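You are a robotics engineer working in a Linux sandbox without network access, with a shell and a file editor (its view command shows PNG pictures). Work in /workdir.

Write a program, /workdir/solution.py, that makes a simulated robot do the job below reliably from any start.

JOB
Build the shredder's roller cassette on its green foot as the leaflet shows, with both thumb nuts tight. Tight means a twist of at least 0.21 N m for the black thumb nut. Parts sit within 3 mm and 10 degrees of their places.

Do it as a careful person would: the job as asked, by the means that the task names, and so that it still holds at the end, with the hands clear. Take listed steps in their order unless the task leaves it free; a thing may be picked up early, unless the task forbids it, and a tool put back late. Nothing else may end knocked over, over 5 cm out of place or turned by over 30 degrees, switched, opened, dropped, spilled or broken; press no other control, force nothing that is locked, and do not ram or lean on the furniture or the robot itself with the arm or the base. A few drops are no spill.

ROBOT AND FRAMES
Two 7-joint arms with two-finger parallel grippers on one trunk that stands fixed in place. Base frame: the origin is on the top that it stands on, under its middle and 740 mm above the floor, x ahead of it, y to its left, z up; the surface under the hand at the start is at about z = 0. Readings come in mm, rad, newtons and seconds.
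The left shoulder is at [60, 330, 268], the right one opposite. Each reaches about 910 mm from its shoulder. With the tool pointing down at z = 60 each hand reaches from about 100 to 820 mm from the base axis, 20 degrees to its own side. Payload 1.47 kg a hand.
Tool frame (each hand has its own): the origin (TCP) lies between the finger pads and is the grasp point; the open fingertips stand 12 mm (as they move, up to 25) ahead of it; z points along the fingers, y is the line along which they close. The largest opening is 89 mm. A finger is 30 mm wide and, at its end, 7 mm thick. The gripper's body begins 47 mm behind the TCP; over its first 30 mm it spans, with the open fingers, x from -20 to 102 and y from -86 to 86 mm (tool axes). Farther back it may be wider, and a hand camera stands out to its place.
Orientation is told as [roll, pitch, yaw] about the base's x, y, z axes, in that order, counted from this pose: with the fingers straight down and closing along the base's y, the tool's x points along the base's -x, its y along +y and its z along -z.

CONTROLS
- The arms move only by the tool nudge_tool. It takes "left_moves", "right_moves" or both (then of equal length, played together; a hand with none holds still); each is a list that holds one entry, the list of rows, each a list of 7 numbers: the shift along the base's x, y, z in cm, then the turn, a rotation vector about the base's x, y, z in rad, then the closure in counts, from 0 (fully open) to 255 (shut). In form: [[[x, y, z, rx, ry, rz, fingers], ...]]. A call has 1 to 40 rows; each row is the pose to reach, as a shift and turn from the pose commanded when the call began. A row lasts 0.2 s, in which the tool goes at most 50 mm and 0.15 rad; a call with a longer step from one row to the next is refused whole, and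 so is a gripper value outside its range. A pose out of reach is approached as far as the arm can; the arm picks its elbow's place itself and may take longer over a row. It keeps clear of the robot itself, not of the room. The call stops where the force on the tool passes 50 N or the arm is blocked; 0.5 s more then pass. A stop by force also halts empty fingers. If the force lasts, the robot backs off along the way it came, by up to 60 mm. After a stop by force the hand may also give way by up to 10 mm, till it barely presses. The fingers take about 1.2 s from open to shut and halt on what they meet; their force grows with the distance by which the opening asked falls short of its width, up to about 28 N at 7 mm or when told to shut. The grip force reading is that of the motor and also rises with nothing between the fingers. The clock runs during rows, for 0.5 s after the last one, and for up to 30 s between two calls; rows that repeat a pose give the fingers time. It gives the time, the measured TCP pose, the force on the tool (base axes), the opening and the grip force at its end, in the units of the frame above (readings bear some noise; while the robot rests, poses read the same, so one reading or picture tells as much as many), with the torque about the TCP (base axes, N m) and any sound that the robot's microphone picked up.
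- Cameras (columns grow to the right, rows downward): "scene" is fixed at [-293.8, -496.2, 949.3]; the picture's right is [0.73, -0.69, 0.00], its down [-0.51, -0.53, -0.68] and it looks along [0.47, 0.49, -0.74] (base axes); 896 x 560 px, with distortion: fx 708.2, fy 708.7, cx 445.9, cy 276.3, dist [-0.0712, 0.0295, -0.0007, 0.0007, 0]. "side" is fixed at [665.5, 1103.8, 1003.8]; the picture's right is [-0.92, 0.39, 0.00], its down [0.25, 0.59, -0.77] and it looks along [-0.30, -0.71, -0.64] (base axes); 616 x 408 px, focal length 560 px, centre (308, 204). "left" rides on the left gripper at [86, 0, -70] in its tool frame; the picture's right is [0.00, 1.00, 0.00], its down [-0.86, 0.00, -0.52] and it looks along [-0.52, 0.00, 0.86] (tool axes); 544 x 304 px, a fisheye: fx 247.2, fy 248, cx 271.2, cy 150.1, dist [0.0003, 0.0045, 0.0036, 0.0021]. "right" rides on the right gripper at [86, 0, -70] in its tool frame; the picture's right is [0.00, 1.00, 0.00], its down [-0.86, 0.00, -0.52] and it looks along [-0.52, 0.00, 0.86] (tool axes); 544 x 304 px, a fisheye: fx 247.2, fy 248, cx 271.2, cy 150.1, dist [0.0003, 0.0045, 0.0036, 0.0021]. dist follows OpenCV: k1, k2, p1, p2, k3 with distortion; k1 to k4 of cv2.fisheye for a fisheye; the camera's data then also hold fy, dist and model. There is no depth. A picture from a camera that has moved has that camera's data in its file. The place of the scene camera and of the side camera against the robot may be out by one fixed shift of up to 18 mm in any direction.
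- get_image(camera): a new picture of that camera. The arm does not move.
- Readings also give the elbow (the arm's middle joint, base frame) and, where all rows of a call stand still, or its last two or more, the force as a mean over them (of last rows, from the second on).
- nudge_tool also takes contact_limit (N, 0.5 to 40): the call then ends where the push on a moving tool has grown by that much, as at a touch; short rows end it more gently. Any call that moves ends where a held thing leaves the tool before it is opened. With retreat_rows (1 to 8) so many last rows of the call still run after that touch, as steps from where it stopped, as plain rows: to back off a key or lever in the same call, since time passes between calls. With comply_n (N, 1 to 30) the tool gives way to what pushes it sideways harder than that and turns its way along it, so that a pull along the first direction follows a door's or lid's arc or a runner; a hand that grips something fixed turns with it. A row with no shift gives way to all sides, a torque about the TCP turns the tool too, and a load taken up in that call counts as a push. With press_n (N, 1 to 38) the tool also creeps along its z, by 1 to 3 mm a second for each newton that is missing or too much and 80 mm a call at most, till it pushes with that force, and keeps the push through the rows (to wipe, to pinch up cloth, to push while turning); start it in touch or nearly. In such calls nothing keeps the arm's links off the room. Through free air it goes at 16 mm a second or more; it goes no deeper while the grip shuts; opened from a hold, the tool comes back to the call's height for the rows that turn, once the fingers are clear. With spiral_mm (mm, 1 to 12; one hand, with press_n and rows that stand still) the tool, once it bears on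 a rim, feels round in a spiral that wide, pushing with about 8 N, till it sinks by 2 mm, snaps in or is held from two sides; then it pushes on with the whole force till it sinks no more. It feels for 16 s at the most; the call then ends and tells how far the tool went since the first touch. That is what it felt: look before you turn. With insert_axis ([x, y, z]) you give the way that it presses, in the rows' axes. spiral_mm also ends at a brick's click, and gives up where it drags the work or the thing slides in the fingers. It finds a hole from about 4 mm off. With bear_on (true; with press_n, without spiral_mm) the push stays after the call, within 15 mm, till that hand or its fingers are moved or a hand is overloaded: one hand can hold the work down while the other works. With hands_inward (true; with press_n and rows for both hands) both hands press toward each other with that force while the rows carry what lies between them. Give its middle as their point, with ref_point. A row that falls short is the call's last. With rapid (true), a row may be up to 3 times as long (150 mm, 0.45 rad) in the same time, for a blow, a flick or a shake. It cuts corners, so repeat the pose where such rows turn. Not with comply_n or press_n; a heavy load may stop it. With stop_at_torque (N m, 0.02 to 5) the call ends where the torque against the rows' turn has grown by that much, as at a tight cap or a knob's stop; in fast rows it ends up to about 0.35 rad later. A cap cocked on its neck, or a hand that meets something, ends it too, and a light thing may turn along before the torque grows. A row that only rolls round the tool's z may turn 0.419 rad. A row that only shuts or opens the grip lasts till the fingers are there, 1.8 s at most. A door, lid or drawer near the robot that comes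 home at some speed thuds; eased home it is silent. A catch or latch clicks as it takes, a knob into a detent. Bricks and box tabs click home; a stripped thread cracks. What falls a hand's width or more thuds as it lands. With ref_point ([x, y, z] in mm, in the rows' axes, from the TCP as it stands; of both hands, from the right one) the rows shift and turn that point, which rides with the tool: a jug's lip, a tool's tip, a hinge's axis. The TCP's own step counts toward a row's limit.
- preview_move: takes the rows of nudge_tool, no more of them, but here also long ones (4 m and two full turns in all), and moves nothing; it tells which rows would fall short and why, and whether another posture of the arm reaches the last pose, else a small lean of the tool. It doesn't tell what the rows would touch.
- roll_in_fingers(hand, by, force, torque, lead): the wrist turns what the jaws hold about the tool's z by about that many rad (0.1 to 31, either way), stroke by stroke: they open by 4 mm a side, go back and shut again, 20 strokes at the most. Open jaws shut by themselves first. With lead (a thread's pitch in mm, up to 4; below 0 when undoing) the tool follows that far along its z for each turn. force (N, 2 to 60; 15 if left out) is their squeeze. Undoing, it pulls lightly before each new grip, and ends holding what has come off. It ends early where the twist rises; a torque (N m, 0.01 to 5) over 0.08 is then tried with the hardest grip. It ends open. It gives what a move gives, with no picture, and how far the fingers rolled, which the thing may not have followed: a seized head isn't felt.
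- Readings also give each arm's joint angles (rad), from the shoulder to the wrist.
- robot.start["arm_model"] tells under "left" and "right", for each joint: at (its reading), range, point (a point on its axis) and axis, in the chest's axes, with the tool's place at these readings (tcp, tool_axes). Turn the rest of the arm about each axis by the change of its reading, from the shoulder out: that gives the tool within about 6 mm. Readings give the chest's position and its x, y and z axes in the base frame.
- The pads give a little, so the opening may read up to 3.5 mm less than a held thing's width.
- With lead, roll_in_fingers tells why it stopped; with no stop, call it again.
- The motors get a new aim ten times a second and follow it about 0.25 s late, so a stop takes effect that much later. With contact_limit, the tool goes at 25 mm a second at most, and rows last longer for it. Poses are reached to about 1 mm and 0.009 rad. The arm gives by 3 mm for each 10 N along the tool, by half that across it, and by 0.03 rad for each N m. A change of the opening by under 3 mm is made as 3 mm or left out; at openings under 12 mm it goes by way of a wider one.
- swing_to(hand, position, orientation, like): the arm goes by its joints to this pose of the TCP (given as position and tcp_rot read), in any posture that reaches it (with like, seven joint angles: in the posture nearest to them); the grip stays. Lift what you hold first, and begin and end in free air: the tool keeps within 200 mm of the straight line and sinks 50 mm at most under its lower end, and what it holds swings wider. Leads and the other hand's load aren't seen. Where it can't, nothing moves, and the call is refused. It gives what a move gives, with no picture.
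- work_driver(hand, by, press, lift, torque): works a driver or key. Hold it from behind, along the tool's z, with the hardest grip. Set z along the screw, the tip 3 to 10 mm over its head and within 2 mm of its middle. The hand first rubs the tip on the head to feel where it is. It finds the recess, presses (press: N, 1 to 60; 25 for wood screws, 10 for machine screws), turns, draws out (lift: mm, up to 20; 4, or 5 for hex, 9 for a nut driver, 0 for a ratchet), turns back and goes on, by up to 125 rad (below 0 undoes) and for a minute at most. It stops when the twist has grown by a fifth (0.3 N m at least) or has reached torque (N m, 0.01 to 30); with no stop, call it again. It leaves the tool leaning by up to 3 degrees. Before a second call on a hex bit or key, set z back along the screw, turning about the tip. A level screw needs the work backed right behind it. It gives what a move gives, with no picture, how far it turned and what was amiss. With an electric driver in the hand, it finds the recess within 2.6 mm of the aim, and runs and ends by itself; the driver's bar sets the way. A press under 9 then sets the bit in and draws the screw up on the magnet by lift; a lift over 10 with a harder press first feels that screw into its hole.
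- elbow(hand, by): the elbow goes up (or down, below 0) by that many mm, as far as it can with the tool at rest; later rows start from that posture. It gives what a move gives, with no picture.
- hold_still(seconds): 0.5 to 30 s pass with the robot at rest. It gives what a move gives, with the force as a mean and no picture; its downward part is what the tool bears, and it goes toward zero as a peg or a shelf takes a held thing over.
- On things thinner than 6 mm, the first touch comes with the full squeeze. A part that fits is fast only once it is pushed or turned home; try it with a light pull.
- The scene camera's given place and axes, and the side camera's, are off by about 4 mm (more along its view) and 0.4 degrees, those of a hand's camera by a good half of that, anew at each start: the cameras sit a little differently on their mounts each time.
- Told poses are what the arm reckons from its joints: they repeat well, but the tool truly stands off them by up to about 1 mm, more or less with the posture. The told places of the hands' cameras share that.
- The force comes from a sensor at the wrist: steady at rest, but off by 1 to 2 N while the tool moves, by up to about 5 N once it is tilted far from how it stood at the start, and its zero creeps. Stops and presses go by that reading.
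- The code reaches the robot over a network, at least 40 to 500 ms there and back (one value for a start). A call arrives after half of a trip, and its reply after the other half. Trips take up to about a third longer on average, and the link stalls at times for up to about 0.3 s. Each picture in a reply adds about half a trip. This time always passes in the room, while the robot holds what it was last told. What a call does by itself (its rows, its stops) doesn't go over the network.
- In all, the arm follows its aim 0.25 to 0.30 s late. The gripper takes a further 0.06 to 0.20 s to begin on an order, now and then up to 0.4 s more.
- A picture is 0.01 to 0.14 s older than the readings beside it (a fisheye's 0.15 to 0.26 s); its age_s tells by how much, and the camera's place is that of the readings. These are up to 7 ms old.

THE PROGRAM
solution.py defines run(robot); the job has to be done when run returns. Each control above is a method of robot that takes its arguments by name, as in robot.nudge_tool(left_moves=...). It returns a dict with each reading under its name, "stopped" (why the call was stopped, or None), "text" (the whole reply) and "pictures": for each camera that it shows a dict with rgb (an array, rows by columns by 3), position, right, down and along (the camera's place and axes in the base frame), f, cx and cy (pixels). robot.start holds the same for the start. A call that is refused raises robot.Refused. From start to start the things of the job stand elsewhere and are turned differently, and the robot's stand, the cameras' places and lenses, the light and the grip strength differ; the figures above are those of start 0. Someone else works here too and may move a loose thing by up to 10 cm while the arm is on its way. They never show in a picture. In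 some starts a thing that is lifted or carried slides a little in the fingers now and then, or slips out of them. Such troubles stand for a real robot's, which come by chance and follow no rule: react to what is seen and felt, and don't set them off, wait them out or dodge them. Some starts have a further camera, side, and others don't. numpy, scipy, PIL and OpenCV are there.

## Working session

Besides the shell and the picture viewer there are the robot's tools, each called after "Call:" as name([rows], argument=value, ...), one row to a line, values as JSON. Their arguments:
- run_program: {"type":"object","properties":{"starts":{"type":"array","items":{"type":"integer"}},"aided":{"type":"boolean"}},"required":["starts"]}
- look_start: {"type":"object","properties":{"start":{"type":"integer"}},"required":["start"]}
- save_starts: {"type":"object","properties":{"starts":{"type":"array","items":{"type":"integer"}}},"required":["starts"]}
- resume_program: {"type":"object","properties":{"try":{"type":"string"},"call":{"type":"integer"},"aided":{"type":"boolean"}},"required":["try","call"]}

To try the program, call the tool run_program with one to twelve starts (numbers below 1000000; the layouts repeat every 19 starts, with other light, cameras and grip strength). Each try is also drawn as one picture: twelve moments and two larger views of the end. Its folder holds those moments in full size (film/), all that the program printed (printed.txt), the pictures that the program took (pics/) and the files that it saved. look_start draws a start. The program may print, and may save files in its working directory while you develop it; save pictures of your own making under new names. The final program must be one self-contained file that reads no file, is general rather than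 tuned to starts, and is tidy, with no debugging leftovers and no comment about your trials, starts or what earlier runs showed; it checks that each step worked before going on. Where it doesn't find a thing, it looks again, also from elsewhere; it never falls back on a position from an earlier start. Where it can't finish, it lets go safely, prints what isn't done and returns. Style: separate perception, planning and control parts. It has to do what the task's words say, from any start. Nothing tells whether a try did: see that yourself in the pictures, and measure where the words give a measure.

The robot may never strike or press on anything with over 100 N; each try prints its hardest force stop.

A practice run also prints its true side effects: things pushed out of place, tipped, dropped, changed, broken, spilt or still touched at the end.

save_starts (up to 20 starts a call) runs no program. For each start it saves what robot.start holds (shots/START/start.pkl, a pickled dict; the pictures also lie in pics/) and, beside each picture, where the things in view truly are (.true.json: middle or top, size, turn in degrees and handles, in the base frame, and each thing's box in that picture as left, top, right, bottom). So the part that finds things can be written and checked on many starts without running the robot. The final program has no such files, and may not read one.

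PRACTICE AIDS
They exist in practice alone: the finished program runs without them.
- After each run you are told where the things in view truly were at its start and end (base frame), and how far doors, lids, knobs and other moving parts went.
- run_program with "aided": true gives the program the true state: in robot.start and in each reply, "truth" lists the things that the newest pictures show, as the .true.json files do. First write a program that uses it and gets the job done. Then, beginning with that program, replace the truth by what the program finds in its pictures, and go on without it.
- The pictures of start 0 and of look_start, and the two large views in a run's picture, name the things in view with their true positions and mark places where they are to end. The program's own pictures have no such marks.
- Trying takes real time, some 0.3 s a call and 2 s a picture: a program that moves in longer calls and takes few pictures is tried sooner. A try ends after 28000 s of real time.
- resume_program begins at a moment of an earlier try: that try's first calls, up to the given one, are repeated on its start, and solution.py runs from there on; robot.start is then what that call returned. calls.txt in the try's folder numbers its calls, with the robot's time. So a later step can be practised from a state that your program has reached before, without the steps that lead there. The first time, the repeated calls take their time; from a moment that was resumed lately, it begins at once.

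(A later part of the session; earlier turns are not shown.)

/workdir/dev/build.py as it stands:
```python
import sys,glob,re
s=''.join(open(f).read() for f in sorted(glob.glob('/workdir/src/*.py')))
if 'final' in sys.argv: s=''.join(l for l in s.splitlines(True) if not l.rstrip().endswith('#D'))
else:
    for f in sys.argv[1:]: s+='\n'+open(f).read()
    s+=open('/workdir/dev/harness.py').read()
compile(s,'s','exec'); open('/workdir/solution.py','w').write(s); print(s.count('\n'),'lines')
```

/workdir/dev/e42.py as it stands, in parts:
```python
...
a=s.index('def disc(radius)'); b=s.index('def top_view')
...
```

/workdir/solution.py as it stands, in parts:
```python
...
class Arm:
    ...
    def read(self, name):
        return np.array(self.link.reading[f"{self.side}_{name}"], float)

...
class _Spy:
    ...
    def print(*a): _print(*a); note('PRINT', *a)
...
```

Call:
run_program(starts=[100,1012,1031,1007,1000,1018,1004,1011], aided=true)

```text
start 100: the program ran to its end; ended at 221 s after 123 calls; force stops 0; side effects: none; picture: runs/061_start100/film.png
truly, at the start (base frame, mm): cream gear middle [434.0, 398.0, 6.0], turned 132.0 degrees; cream gear middle [244.0, 457.0, 6.0], turned -157.0 degrees; black gear cover middle [171.0, -43.0, 4.0], turned 6.0 degrees; ribbed steel ring middle [556.0, 412.0, 6.0], turned 172.0 degrees; blue spacer middle [479.0, -68.0, 6.0], turned 16.0 degrees; ribbed steel ring middle [392.0, -110.0, 6.0], turned -102.0 degrees; blue spacer middle [116.0, -257.0, 6.0], turned 13.0 degrees; ribbed steel ring middle [254.0, 326.0, 6.0], turned 60.0 degrees; blue spacer middle [507.0, 5.0, 6.0], turned -171.0 degrees; ribbed steel ring middle [153.0, 152.0, 6.0], turned 119.0 degrees; blue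 spacer middle [434.0, -221.0, 6.0], turned 122.0 degrees; ribbed steel ring middle [366.0, 235.0, 6.0], turned 134.0 degrees; blue spacer middle [378.0, -357.0, 6.0], turned -155.0 degrees; green end plate middle [551.0, -286.0, 5.0], turned 107.0 degrees; bronze bush middle [224.0, 35.0, 9.0], turned -76.0 degrees; bronze bush middle [411.0, 77.0, 9.0], turned 169.0 degrees
truly, at the end (base frame, mm): cream gear middle [434.0, 398.0, 6.0], turned 132.0 degrees; cream gear middle [244.0, 457.0, 6.0], turned -157.0 degrees; black gear cover middle [171.0, -43.0, 4.0], turned 6.0 degrees; ribbed steel ring middle [556.0, 412.0, 6.0], turned 172.0 degrees; blue spacer middle [479.0, -68.0, 6.0], turned 16.0 degrees; ribbed steel ring middle [392.0, -110.0, 6.0], turned -102.0 degrees; blue spacer middle [469.0, -365.0, 6.0], turned -42.0 degrees; ribbed steel ring middle [254.0, 326.0, 6.0], turned 60.0 degrees; blue spacer middle [507.0, 5.0, 6.0], turned -171.0 degrees; ribbed steel ring middle [153.0, 152.0, 6.0], turned 119.0 degrees; blue spacer middle [434.0, -221.0, 6.0], turned 122.0 degrees; ribbed steel ring middle [366.0, 235.0, 6.0], turned 134.0 degrees; blue spacer middle [378.0, -357.0, 6.0], turned -155.0 degrees; green end plate middle [551.0, -286.0, 5.0], turned 107.0 degrees; bronze bush middle [224.0, 35.0, 9.0], turned -76.0 degrees; bronze bush middle [411.0, 77.0, 9.0], turned 169.0 degrees
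The cassette is built and both thumb nuts are tight.
sim 221 s, real 237 s, cpu 25 s, 123 calls, 27 pics

start 1012: the program ran to its end; ended at 191 s after 115 calls; force stops 0; side effects: none; picture: runs/061_start1012/film.png
truly, at the start (base frame, mm): cream gear middle [434.0, 398.0, 6.0], turned 133.0 degrees; cream gear middle [244.0, 457.0, 6.0], turned -157.0 degrees; black gear cover middle [171.0, -42.0, 4.0], turned 6.0 degrees; ribbed steel ring middle [556.0, 412.0, 6.0], turned 172.0 degrees; blue spacer middle [479.0, -68.0, 6.0], turned 16.0 degrees; ribbed steel ring middle [392.0, -110.0, 6.0], turned -102.0 degrees; blue spacer middle [116.0, -256.0, 6.0], turned 13.0 degrees; ribbed steel ring middle [253.0, 326.0, 6.0], turned 60.0 degrees; blue spacer middle [507.0, 6.0, 6.0], turned -171.0 degrees; ribbed steel ring middle [153.0, 152.0, 6.0], turned 119.0 degrees; blue spacer middle [434.0, -221.0, 6.0], turned 122.0 degrees; ribbed steel ring middle [366.0, 235.0, 6.0], turned 134.0 degrees; blue spacer middle [378.0, -357.0, 6.0], turned -155.0 degrees; green end plate middle [551.0, -286.0, 5.0], turned 107.0 degrees; bronze bush middle [224.0, 35.0, 9.0], turned -76.0 degrees; bronze bush middle [411.0, 77.0, 9.0], turned 169.0 degrees
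truly, at the end (base frame, mm): cream gear middle [434.0, 398.0, 6.0], turned 133.0 degrees; cream gear middle [244.0, 457.0, 6.0], turned -157.0 degrees; black gear cover middle [171.0, -42.0, 4.0], turned 6.0 degrees; ribbed steel ring middle [556.0, 412.0, 6.0], turned 172.0 degrees; blue spacer middle [479.0, -68.0, 6.0], turned 16.0 degrees; ribbed steel ring middle [392.0, -110.0, 6.0], turned -102.0 degrees; blue spacer middle [365.0, -472.0, 6.0], turned -64.0 degrees; ribbed steel ring middle [253.0, 326.0, 6.0], turned 60.0 degrees; blue spacer middle [507.0, 6.0, 6.0], turned -171.0 degrees; ribbed steel ring middle [153.0, 152.0, 6.0], turned 119.0 degrees; blue spacer middle [434.0, -221.0, 6.0], turned 122.0 degrees; ribbed steel ring middle [366.0, 235.0, 6.0], turned 134.0 degrees; blue spacer middle [378.0, -357.0, 6.0], turned -155.0 degrees; green end plate middle [551.0, -286.0, 5.0], turned 107.0 degrees; bronze bush middle [224.0, 35.0, 9.0], turned -76.0 degrees; bronze bush middle [411.0, 77.0, 9.0], turned 169.0 degrees
The cassette is built and both thumb nuts are tight.
sim 191 s, real 207 s, cpu 25 s, 115 calls, 26 pics

start 1031: the program ran to its end; ended at 241 s after 113 calls; force stops 0; side effects: none; picture: runs/061_start1031/film.png
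truly, at the start (base frame, mm): cream gear middle [434.0, 398.0, 6.0], turned 133.0 degrees; cream gear middle [244.0, 457.0, 6.0], turned -157.0 degrees; black gear cover middle [171.0, -42.0, 4.0], turned 6.0 degrees; ribbed steel ring middle [556.0, 412.0, 6.0], turned 172.0 degrees; blue spacer middle [479.0, -68.0, 6.0], turned 16.0 degrees; ribbed steel ring middle [392.0, -110.0, 6.0], turned -102.0 degrees; blue spacer middle [116.0, -256.0, 6.0], turned 13.0 degrees; ribbed steel ring middle [253.0, 326.0, 6.0], turned 60.0 degrees; blue spacer middle [507.0, 6.0, 6.0], turned -171.0 degrees; ribbed steel ring middle [153.0, 152.0, 6.0], turned 119.0 degrees; blue spacer middle [434.0, -221.0, 6.0], turned 122.0 degrees; ribbed steel ring middle [366.0, 235.0, 6.0], turned 134.0 degrees; blue spacer middle [378.0, -357.0, 6.0], turned -155.0 degrees; green end plate middle [551.0, -286.0, 5.0], turned 107.0 degrees; bronze bush middle [224.0, 35.0, 9.0], turned -76.0 degrees; bronze bush middle [411.0, 77.0, 9.0], turned 169.0 degrees
truly, at the end (base frame, mm): cream gear middle [434.0, 398.0, 6.0], turned 133.0 degrees; cream gear middle [244.0, 457.0, 6.0], turned -157.0 degrees; black gear cover middle [171.0, -42.0, 4.0], turned 6.0 degrees; ribbed steel ring middle [556.0, 412.0, 6.0], turned 172.0 degrees; blue spacer middle [479.0, -68.0, 6.0], turned 16.0 degrees; ribbed steel ring middle [392.0, -110.0, 6.0], turned -102.0 degrees; blue spacer middle [364.0, -471.0, 6.0], turned -64.0 degrees; ribbed steel ring middle [253.0, 326.0, 6.0], turned 60.0 degrees; blue spacer middle [507.0, 6.0, 6.0], turned -171.0 degrees; ribbed steel ring middle [153.0, 152.0, 6.0], turned 119.0 degrees; blue spacer middle [434.0, -221.0, 6.0], turned 122.0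 degrees; ribbed steel ring middle [366.0, 235.0, 6.0], turned 134.0 degrees; blue spacer middle [378.0, -357.0, 6.0], turned -155.0 degrees; green end plate middle [551.0, -286.0, 5.0], turned 107.0 degrees; bronze bush middle [224.0, 35.0, 9.0], turned -76.0 degrees; bronze bush middle [411.0, 77.0, 9.0], turned 169.0 degrees
The cassette is built and both thumb nuts are tight.
sim 240 s, real 231 s, cpu 24 s, 113 calls, 26 pics

start 1007: the program ran to its end; ended at 294 s after 153 calls; force stops 0; side effects: none; picture: runs/061_start1007/film.png
truly, at the start (base frame, mm): cream gear middle [85.0, 229.0, 6.0], turned -28.0 degrees; cream gear middle [221.0, 192.0, 6.0], turned 31.0 degrees; black gear cover middle [328.0, -205.0, 4.0], turned 63.0 degrees; ribbed steel ring middle [348.0, 259.0, 6.0], turned 106.0 degrees; blue spacer middle [406.0, -399.0, 6.0], turned 70.0 degrees; ribbed steel ring middle [490.0, 148.0, 6.0], turned -27.0 degrees; blue spacer middle [209.0, 62.0, 6.0], turned 166.0 degrees; ribbed steel ring middle [386.0, 449.0, 6.0], turned 128.0 degrees; blue spacer middle [498.0, -25.0, 6.0], turned 37.0 degrees; ribbed steel ring middle [318.0, 161.0, 6.0], turned 164.0 degrees; blue spacer middle [395.0, -346.0, 6.0], turned -3.0 degrees; ribbed steel ring middle [590.0, 297.0, 6.0], turned -157.0 degrees; blue spacer middle [184.0, -322.0, 6.0], turned -58.0 degrees; green end plate middle [555.0, -322.0, 5.0], turned -67.0 degrees; bronze bush middle [248.0, 8.0, 9.0], turned 155.0 degrees; bronze bush middle [503.0, 242.0, 9.0], turned 34.0 degrees
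truly, at the end (base frame, mm): cream gear middle [297.0, 566.0, 6.0], turned 89.0 degrees; cream gear middle [221.0, 192.0, 6.0], turned 31.0 degrees; black gear cover middle [328.0, -205.0, 4.0], turned 63.0 degrees; ribbed steel ring middle [348.0, 259.0, 6.0], turned 106.0 degrees; blue spacer middle [406.0, -399.0, 6.0], turned 70.0 degrees; ribbed steel ring middle [490.0, 148.0, 6.0], turned -27.0 degrees; blue spacer middle [209.0, 62.0, 6.0], turned 166.0 degrees; ribbed steel ring middle [386.0, 449.0, 6.0], turned 128.0 degrees; blue spacer middle [498.0, -25.0, 6.0], turned 37.0 degrees; ribbed steel ring middle [318.0, 161.0, 6.0], turned 164.0 degrees; blue spacer middle [395.0, -346.0, 6.0], turned -3.0 degrees; ribbed steel ring middle [590.0, 297.0, 6.0], turned -157.0 degrees; blue spacer middle [349.0, -500.0, 6.0], turned -91.0 degrees; green end plate middle [555.0, -322.0, 5.0], turned -67.0 degrees; bronze bush middle [248.0, 8.0, 9.0], turned 155.0 degrees; bronze bush middle [503.0, 242.0, 9.0], turned 34.0 degrees
The cassette is built and both thumb nuts are tight.
sim 293 s, real 274 s, cpu 26 s, 153 calls, 29 pics

start 1000: the program ran to its end; ended at 192 s after 113 calls; force stops 0; side effects: none; picture: runs/061_start1000/film.png
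truly, at the start (base frame, mm): cream gear middle [498.0, 121.0, 6.0], turned -84.0 degrees; cream gear middle [251.0, 391.0, 6.0], turned 151.0 degrees; black gear cover middle [137.0, -132.0, 4.0], turned -103.0 degrees; ribbed steel ring middle [404.0, 423.0, 6.0], turned -82.0 degrees; blue spacer middle [227.0, -1.0, 6.0], turned 167.0 degrees; ribbed steel ring middle [94.0, 228.0, 6.0], turned 54.0 degrees; blue spacer middle [261.0, -257.0, 6.0], turned -159.0 degrees; ribbed steel ring middle [556.0, 410.0, 6.0], turned -81.0 degrees; blue spacer middle [368.0, -384.0, 6.0], turned -158.0 degrees; ribbed steel ring middle [234.0, 247.0, 6.0], turned 104.0 degrees; blue spacer middle [288.0, -314.0, 6.0], turned 138.0 degrees; ribbed steel ring middle [417.0, 270.0, 6.0], turned 125.0 degrees; blue spacer middle [401.0, -216.0, 6.0], turned 63.0 degrees; green end plate middle [457.0, -83.0, 5.0], turned 61.0 degrees; bronze bush middle [422.0, 102.0, 9.0], turned 30.0 degrees; bronze bush middle [302.0, -111.0, 9.0], turned 90.0 degrees
truly, at the end (base frame, mm): cream gear middle [498.0, 121.0, 6.0], turned -84.0 degrees; cream gear middle [251.0, 391.0, 6.0], turned 151.0 degrees; black gear cover middle [137.0, -132.0, 4.0], turned -103.0 degrees; ribbed steel ring middle [404.0, 423.0, 6.0], turned -82.0 degrees; blue spacer middle [227.0, -1.0, 6.0], turned 167.0 degrees; ribbed steel ring middle [149.0, 85.0, 6.0], turned 54.0 degrees; blue spacer middle [261.0, -257.0, 6.0], turned -159.0 degrees; ribbed steel ring middle [556.0, 410.0, 6.0], turned -81.0 degrees; blue spacer middle [368.0, -384.0, 6.0], turned -158.0 degrees; ribbed steel ring middle [234.0, 247.0, 6.0], turned 104.0 degrees; blue spacer middle [288.0, -314.0, 6.0], turned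 138.0 degrees; ribbed steel ring middle [417.0, 270.0, 6.0], turned 125.0 degrees; blue spacer middle [401.0, -216.0, 6.0], turned 63.0 degrees; green end plate middle [457.0, -83.0, 5.0], turned 61.0 degrees; bronze bush middle [422.0, 102.0, 9.0], turned 30.0 degrees; bronze bush middle [302.0, -111.0, 9.0], turned 90.0 degrees
The cassette is built and both thumb nuts are tight.
sim 192 s, real 208 s, cpu 24 s, 113 calls, 26 pics

start 1018: the program ran to its end; ended at 182 s after 117 calls; force stops 0; side effects: none; picture: runs/061_start1018/film.png
truly, at the start (base frame, mm): cream gear middle [271.0, -39.0, 6.0], turned 114.0 degrees; cream gear middle [135.0, -163.0, 6.0], turned 34.0 degrees; black gear cover middle [175.0, -514.0, 4.0], turned 28.0 degrees; ribbed steel ring middle [139.0, -5.0, 6.0], turned 100.0 degrees; blue spacer middle [487.0, -200.0, 6.0], turned -95.0 degrees; ribbed steel ring middle [457.0, -347.0, 6.0], turned -172.0 degrees; blue spacer middle [180.0, -266.0, 6.0], turned 87.0 degrees; ribbed steel ring middle [235.0, 66.0, 6.0], turned 78.0 degrees; blue spacer middle [337.0, -616.0, 6.0], turned -77.0 degrees; ribbed steel ring middle [367.0, 69.0, 6.0], turned -13.0 degrees; blue spacer middle [280.0, -677.0, 6.0], turned 103.0 degrees; ribbed steel ring middle [612.0, 40.0, 6.0], turned -172.0 degrees; blue spacer middle [167.0, -347.0, 6.0], turned 34.0 degrees; green end plate middle [459.0, -592.0, 5.0], turned -108.0 degrees; bronze bush middle [334.0, -505.0, 9.0], turned -150.0 degrees; bronze bush middle [442.0, -38.0, 9.0], turned 74.0 degrees
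truly, at the end (base frame, mm): cream gear middle [271.0, -39.0, 6.0], turned 114.0 degrees; cream gear middle [135.0, -163.0, 6.0], turned 34.0 degrees; black gear cover middle [175.0, -514.0, 4.0], turned 28.0 degrees; ribbed steel ring middle [139.0, -5.0, 6.0], turned 100.0 degrees; blue spacer middle [487.0, -200.0, 6.0], turned -95.0 degrees; ribbed steel ring middle [457.0, -347.0, 6.0], turned -172.0 degrees; blue spacer middle [180.0, -266.0, 6.0], turned 87.0 degrees; ribbed steel ring middle [235.0, 66.0, 6.0], turned 78.0 degrees; blue spacer middle [337.0, -616.0, 6.0], turned -77.0 degrees; ribbed steel ring middle [367.0, 69.0, 6.0], turned -13.0 degrees; blue spacer middle [280.0, -677.0, 6.0], turned 103.0 degrees; ribbed steel ring middle [612.0, 40.0, 6.0], turned -172.0 degrees; blue spacer middle [400.0, -452.0, 6.0], turned 24.0 degrees; green end plate middle [459.0, -592.0, 5.0], turned -108.0 degrees; bronze bush middle [334.0, -505.0, 9.0], turned -150.0 degrees; bronze bush middle [442.0, -38.0, 9.0], turned 74.0 degrees
The cassette is built and both thumb nuts are tight.
sim 182 s, real 195 s, cpu 24 s, 117 calls, 24 pics

start 1004: the program ran to its end; ended at 184 s after 109 calls; force stops 0; side effects: none; picture: runs/061_start1004/film.png
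truly, at the start (base frame, mm): cream gear middle [137.0, 35.0, 6.0], turned 174.0 degrees; cream gear middle [167.0, 350.0, 6.0], turned 36.0 degrees; black gear cover middle [196.0, -297.0, 4.0], turned -73.0 degrees; ribbed steel ring middle [115.0, 476.0, 6.0], turned -121.0 degrees; blue spacer middle [452.0, -79.0, 6.0], turned -21.0 degrees; ribbed steel ring middle [322.0, 281.0, 6.0], turned 173.0 degrees; blue spacer middle [383.0, -92.0, 6.0], turned -23.0 degrees; ribbed steel ring middle [486.0, 418.0, 6.0], turned 166.0 degrees; blue spacer middle [244.0, -80.0, 6.0], turned 174.0 degrees; ribbed steel ring middle [306.0, 424.0, 6.0], turned 68.0 degrees; blue spacer middle [215.0, -142.0, 6.0], turned 17.0 degrees; ribbed steel ring middle [85.0, 169.0, 6.0], turned -34.0 degrees; blue spacer middle [374.0, -34.0, 6.0], turned 125.0 degrees; green end plate middle [417.0, -290.0, 5.0], turned 132.0 degrees; bronze bush middle [401.0, 145.0, 9.0], turned 77.0 degrees; bronze bush middle [355.0, 535.0, 9.0], turned -117.0 degrees
truly, at the end (base frame, mm): cream gear middle [137.0, 35.0, 6.0], turned 174.0 degrees; cream gear middle [253.0, 604.0, 6.0], turned 83.0 degrees; black gear cover middle [196.0, -297.0, 4.0], turned -73.0 degrees; ribbed steel ring middle [115.0, 476.0, 6.0], turned -121.0 degrees; blue spacer middle [452.0, -79.0, 6.0], turned -21.0 degrees; ribbed steel ring middle [322.0, 281.0, 6.0], turned 173.0 degrees; blue spacer middle [383.0, -92.0, 6.0], turned -23.0 degrees; ribbed steel ring middle [486.0, 418.0, 6.0], turned 166.0 degrees; blue spacer middle [244.0, -80.0, 6.0], turned 174.0 degrees; ribbed steel ring middle [306.0, 424.0, 6.0], turned 68.0 degrees; blue spacer middle [215.0, -142.0, 6.0], turned 17.0 degrees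; ribbed steel ring middle [85.0, 169.0, 6.0], turned -34.0 degrees; blue spacer middle [374.0, -34.0, 6.0], turned 125.0 degrees; green end plate middle [417.0, -290.0, 5.0], turned 132.0 degrees; bronze bush middle [401.0, 145.0, 9.0], turned 77.0 degrees; bronze bush middle [355.0, 535.0, 9.0], turned -117.0 degrees
The cassette is built and both thumb nuts are tight.
sim 184 s, real 207 s, cpu 24 s, 109 calls, 25 pics

start 1011: the program ran to its end; ended at 246 s after 145 calls; force stops 0; side effects: none; picture: runs/061_start1011/film.png
truly, at the start (base frame, mm): cream gear middle [239.0, 254.0, 6.0], turned 128.0 degrees; cream gear middle [146.0, 211.0, 6.0], turned -18.0 degrees; black gear cover middle [193.0, -205.0, 4.0], turned -40.0 degrees; ribbed steel ring middle [167.0, 348.0, 6.0], turned -150.0 degrees; blue spacer middle [213.0, -400.0, 6.0], turned 78.0 degrees; ribbed steel ring middle [363.0, 214.0, 6.0], turned 33.0 degrees; blue spacer middle [477.0, 78.0, 6.0], turned 20.0 degrees; ribbed steel ring middle [224.0, 442.0, 6.0], turned -21.0 degrees; blue spacer middle [461.0, -121.0, 6.0], turned 178.0 degrees; ribbed steel ring middle [490.0, 375.0, 6.0], turned -95.0 degrees; blue spacer middle [213.0, -55.0, 6.0], turned 1.0 degrees; ribbed steel ring middle [481.0, 235.0, 6.0], turned -19.0 degrees; blue spacer middle [450.0, -255.0, 6.0], turned 43.0 degrees; green end plate middle [613.0, -162.0, 5.0], turned 127.0 degrees; bronze bush middle [423.0, 46.0, 9.0], turned -90.0 degrees; bronze bush middle [237.0, 69.0, 9.0], turned 101.0 degrees
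truly, at the end (base frame, mm): cream gear middle [239.0, 254.0, 6.0], turned 128.0 degrees; cream gear middle [146.0, 211.0, 6.0], turned -18.0 degrees; black gear cover middle [193.0, -205.0, 4.0], turned -40.0 degrees; ribbed steel ring middle [375.0, 444.0, 6.0], turned -141.0 degrees; blue spacer middle [213.0, -400.0, 6.0], turned 78.0 degrees; ribbed steel ring middle [363.0, 214.0, 6.0], turned 33.0 degrees; blue spacer middle [477.0, 78.0, 6.0], turned 20.0 degrees; ribbed steel ring middle [224.0, 442.0, 6.0], turned -21.0 degrees; blue spacer middle [461.0, -121.0, 6.0], turned 178.0 degrees; ribbed steel ring middle [490.0, 375.0, 6.0], turned -95.0 degrees; blue spacer middle [213.0, -55.0, 6.0], turned 1.0 degrees; ribbed steel ring middle [481.0, 235.0, 6.0], turned -19.0 degrees; blue spacer middle [450.0, -255.0, 6.0], turned 43.0 degrees; green end plate middle [613.0, -162.0, 5.0], turned 127.0 degrees; bronze bush middle [423.0, 46.0, 9.0], turned -90.0 degrees; bronze bush middle [237.0, 69.0, 9.0], turned 101.0 degrees
Trying again, as the left hand did not get where it was sent (stopped in row 5 (left hand): the held thing left the tool; the commanded pose is now the measured one)
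The cassette is built and both thumb nuts are tight.
sim 246 s, real 246 s, cpu 27 s, 145 calls, 33 pics
```

```bash
cd /workdir; for d in runs/061_*; do echo == $d; grep "NEAR\|BLOCKED\|CARRY\|DONE\|closer\|preview\|Trying\|Not done" $d/log.txt | cut -c1-200; done
```

```text
== runs/061_start100
NEAR spacer [ 120.04 -258.29    0.      0.      0.      0.  ]
  closer [ 116.01 -257.68    0.      0.      0.      0.  ] [ 119.9  -253.78   30.35   -2.36   -0.58] 45 13.88
BLOCKED
  closer [ 116.01 -258.      0.      0.      0.      0.  ] [ 119.9  -254.1    30.35   -2.36   -0.58] 45 19.89
CARRY True
  closer [ 346.74 -225.84    0.      0.      0.      0.  ] [ 346.74 -225.84   26.16   -1.57    0.  ] 45 1.48
CARRY True
DONE
== runs/061_start1000
NEAR ring [ 97.02 229.22   0.    -0.08   0.     0.  ]
  closer [ 94.32 228.01   0.    -0.16   0.     0.  ] [ 95.71 224.37  27.89   1.93  -0.58] 71 10.38
CARRY True
  closer [156.11  67.29   0.    -0.12   0.     0.  ] [156.11  67.29  23.22   1.45   0.  ] 71 1.60
CARRY True
DONE
== runs/061_start1004
NEAR gear [168.86 348.99   0.    -0.42   0.     0.  ]
  closer [168.06 350.22   0.    -0.42   0.     0.  ] [172.54 349.92  28.78   3.07  -0.58] 64 10.48
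CARRY True
  closer [271.31 583.39   0.     0.32   0.     0.  ] [271.31 583.39  24.29   2.76   0.  ] 64 1.68
CARRY True
DONE
== runs/061_start1007
NEAR gear [ 82.47 232.15   0.    -0.49   0.     0.  ]
  closer [ 85.53 229.61   0.    -0.49   0.     0.  ] [ 87.2  225.45  28.78   1.95  -0.58] 64 10.34
BLOCKED
  closer [ 86.85 230.53   0.    -0.5    0.     0.  ] [ 88.48 226.35  28.78   1.94  -0.58] 64 16.35
CARRY True
  closer [291.31 491.38   0.     0.33   0.     0.  ] [291.31 491.38  24.29   2.43   0.  ] 64 1.61
CARRY True
DONE
NEAR spacer [ 183.32 -320.04    0.      0.      0.      0.  ]
  closer [ 184.8 -322.1    0.     0.     0.     0. ] [ 187.31 -322.1    30.2    -3.14   -0.44] 45 9.92
CARRY True
  closer [ 348.08 -495.07    0.      0.      0.      0.  ] [ 348.08 -495.07   26.16   -2.36    0.  ] 45 1.70
CARRY True
DONE
== runs/061_start1011
NEAR ring [167.95 346.19   0.    -0.56   0.     0.  ]
  closer [167.42 348.13   0.    -0.52   0.     0.  ] [171.19 349.17  27.89   3.41  -0.58] 71 10.30
PRINT Trying again, as the left hand did not get where it was sent (stopped in row 5 (left hand): the held thing left the tool; the commanded pose is now the measured one)
  closer [172.58 349.55   0.    -0.5    0.     0.  ] [176.33 350.64  27.89   3.43  -0.58] 71 10.27
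CARRY True
  closer [379.24 414.6    0.    -0.48   0.     0.  ] [379.24 414.6   23.22   2.14   0.  ] 71 1.65
CARRY True
DONE
== runs/061_start1012
NEAR spacer [ 121.22 -255.08    0.      0.      0.      0.  ]
  closer [ 114.49 -256.6     0.      0.      0.      0.  ] [ 118.39 -252.7    30.35   -2.36   -0.58] 45 13.14
CARRY True
  closer [ 359.71 -469.5     0.      0.      0.      0.  ] [ 359.71 -469.5    26.16   -2.09    0.  ] 45 1.62
CARRY True
DONE
== runs/061_start1018
NEAR spacer [ 166.25 -346.68    0.      0.      0.      0.  ]
    preview right hand would fall short: row 16 (row 16: the arm would meet the robot's body; short by 36.0 mm and 0.0 rad; no clear posture reaches the last pose from here)
    preview right hand would fall short: row 16 (row 16: the arm would meet the robot's body; short by 31.0 mm and 0.0 rad; no clear posture reaches the last pose from here)
    preview right hand would fall short: row 11 (row 11: the arm would meet the robot's body; short by 40.0 mm and 0.0 rad; no clear posture reaches the last pose from here)
  closer [ 167.25 -347.33    0.      0.      0.      0.  ] [ 169.67 -347.97   30.2    -3.4    -0.44] 45 12.41
CARRY True
  closer [ 394.69 -452.28    0.      0.      0.      0.  ] [ 394.69 -452.28   26.16   -2.09    0.  ] 45 1.89
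CARRY True
DONE
== runs/061_start1031
NEAR spacer [ 117.21 -260.18    0.      0.      0.      0.  ]
  closer [ 115.65 -255.75    0.      0.      0.      0.  ] [ 119.55 -251.85   30.35   -2.36   -0.58] 45 12.57
CARRY True
  closer [ 357.35 -468.87    0.      0.      0.      0.  ] [ 357.35 -468.87   26.16   -2.09    0.  ] 45 1.60
CARRY True
DONE
```

```bash
cd /workdir; cat > dev/lint.py <<'E'
import ast,re,collections
s=open('/workdir/solution.py').read()
t=ast.parse(s)
print('long',[ (i+1,len(l)) for i,l in enumerate(s.splitlines()) if len(l)>120])
print('trail',[i+1 for i,l in enumerate(s.splitlines()) if l!=l.rstrip()])
words=collections.Counter(re.findall(r'[A-Za-z_]\w*',s))
defs=set()
for n in ast.walk(t):
    if isinstance(n,(ast.FunctionDef,ast.ClassDef)): defs.add(n.name)
    if isinstance(n,ast.Name) and isinstance(n.ctx,ast.Store): defs.add(n.id)
    if isinstance(n,ast.alias): defs.add(n.asname or n.name)
    if isinstance(n,ast.Attribute) and isinstance(n.ctx,ast.Store): defs.add(n.attr)
print('once',[d for d in defs if words[d]<2])
for f in ast.walk(t):
    if isinstance(f,ast.FunctionDef):
        loads={n.id for n in ast.walk(f) if isinstance(n,ast.Name) and isinstance(n.ctx,ast.Load)}
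        stores={n.id for n in ast.walk(f) if isinstance(n,ast.Name) and isinstance(n.ctx,ast.Store)}|{a.arg for a in f.args.args}
        un=[x for x in stores-loads if x not in('_','self')]
        if un: print(f.name,un)
print(re.findall(r'.*(?:\bnote\(|traceback|truth|open\(|pickle|#D|start \d|layout|trial run).*',s))
E
python3 dev/build.py final; python3 dev/lint.py; rm -rf src_v9; cp -r src src_v9; cp solution.py tmp/final_v9.py; md5sum solution.py
```

```text
1897 lines
long []
trail []
once []
[]
8500b47727d509d064335f204917f753  solution.py
```

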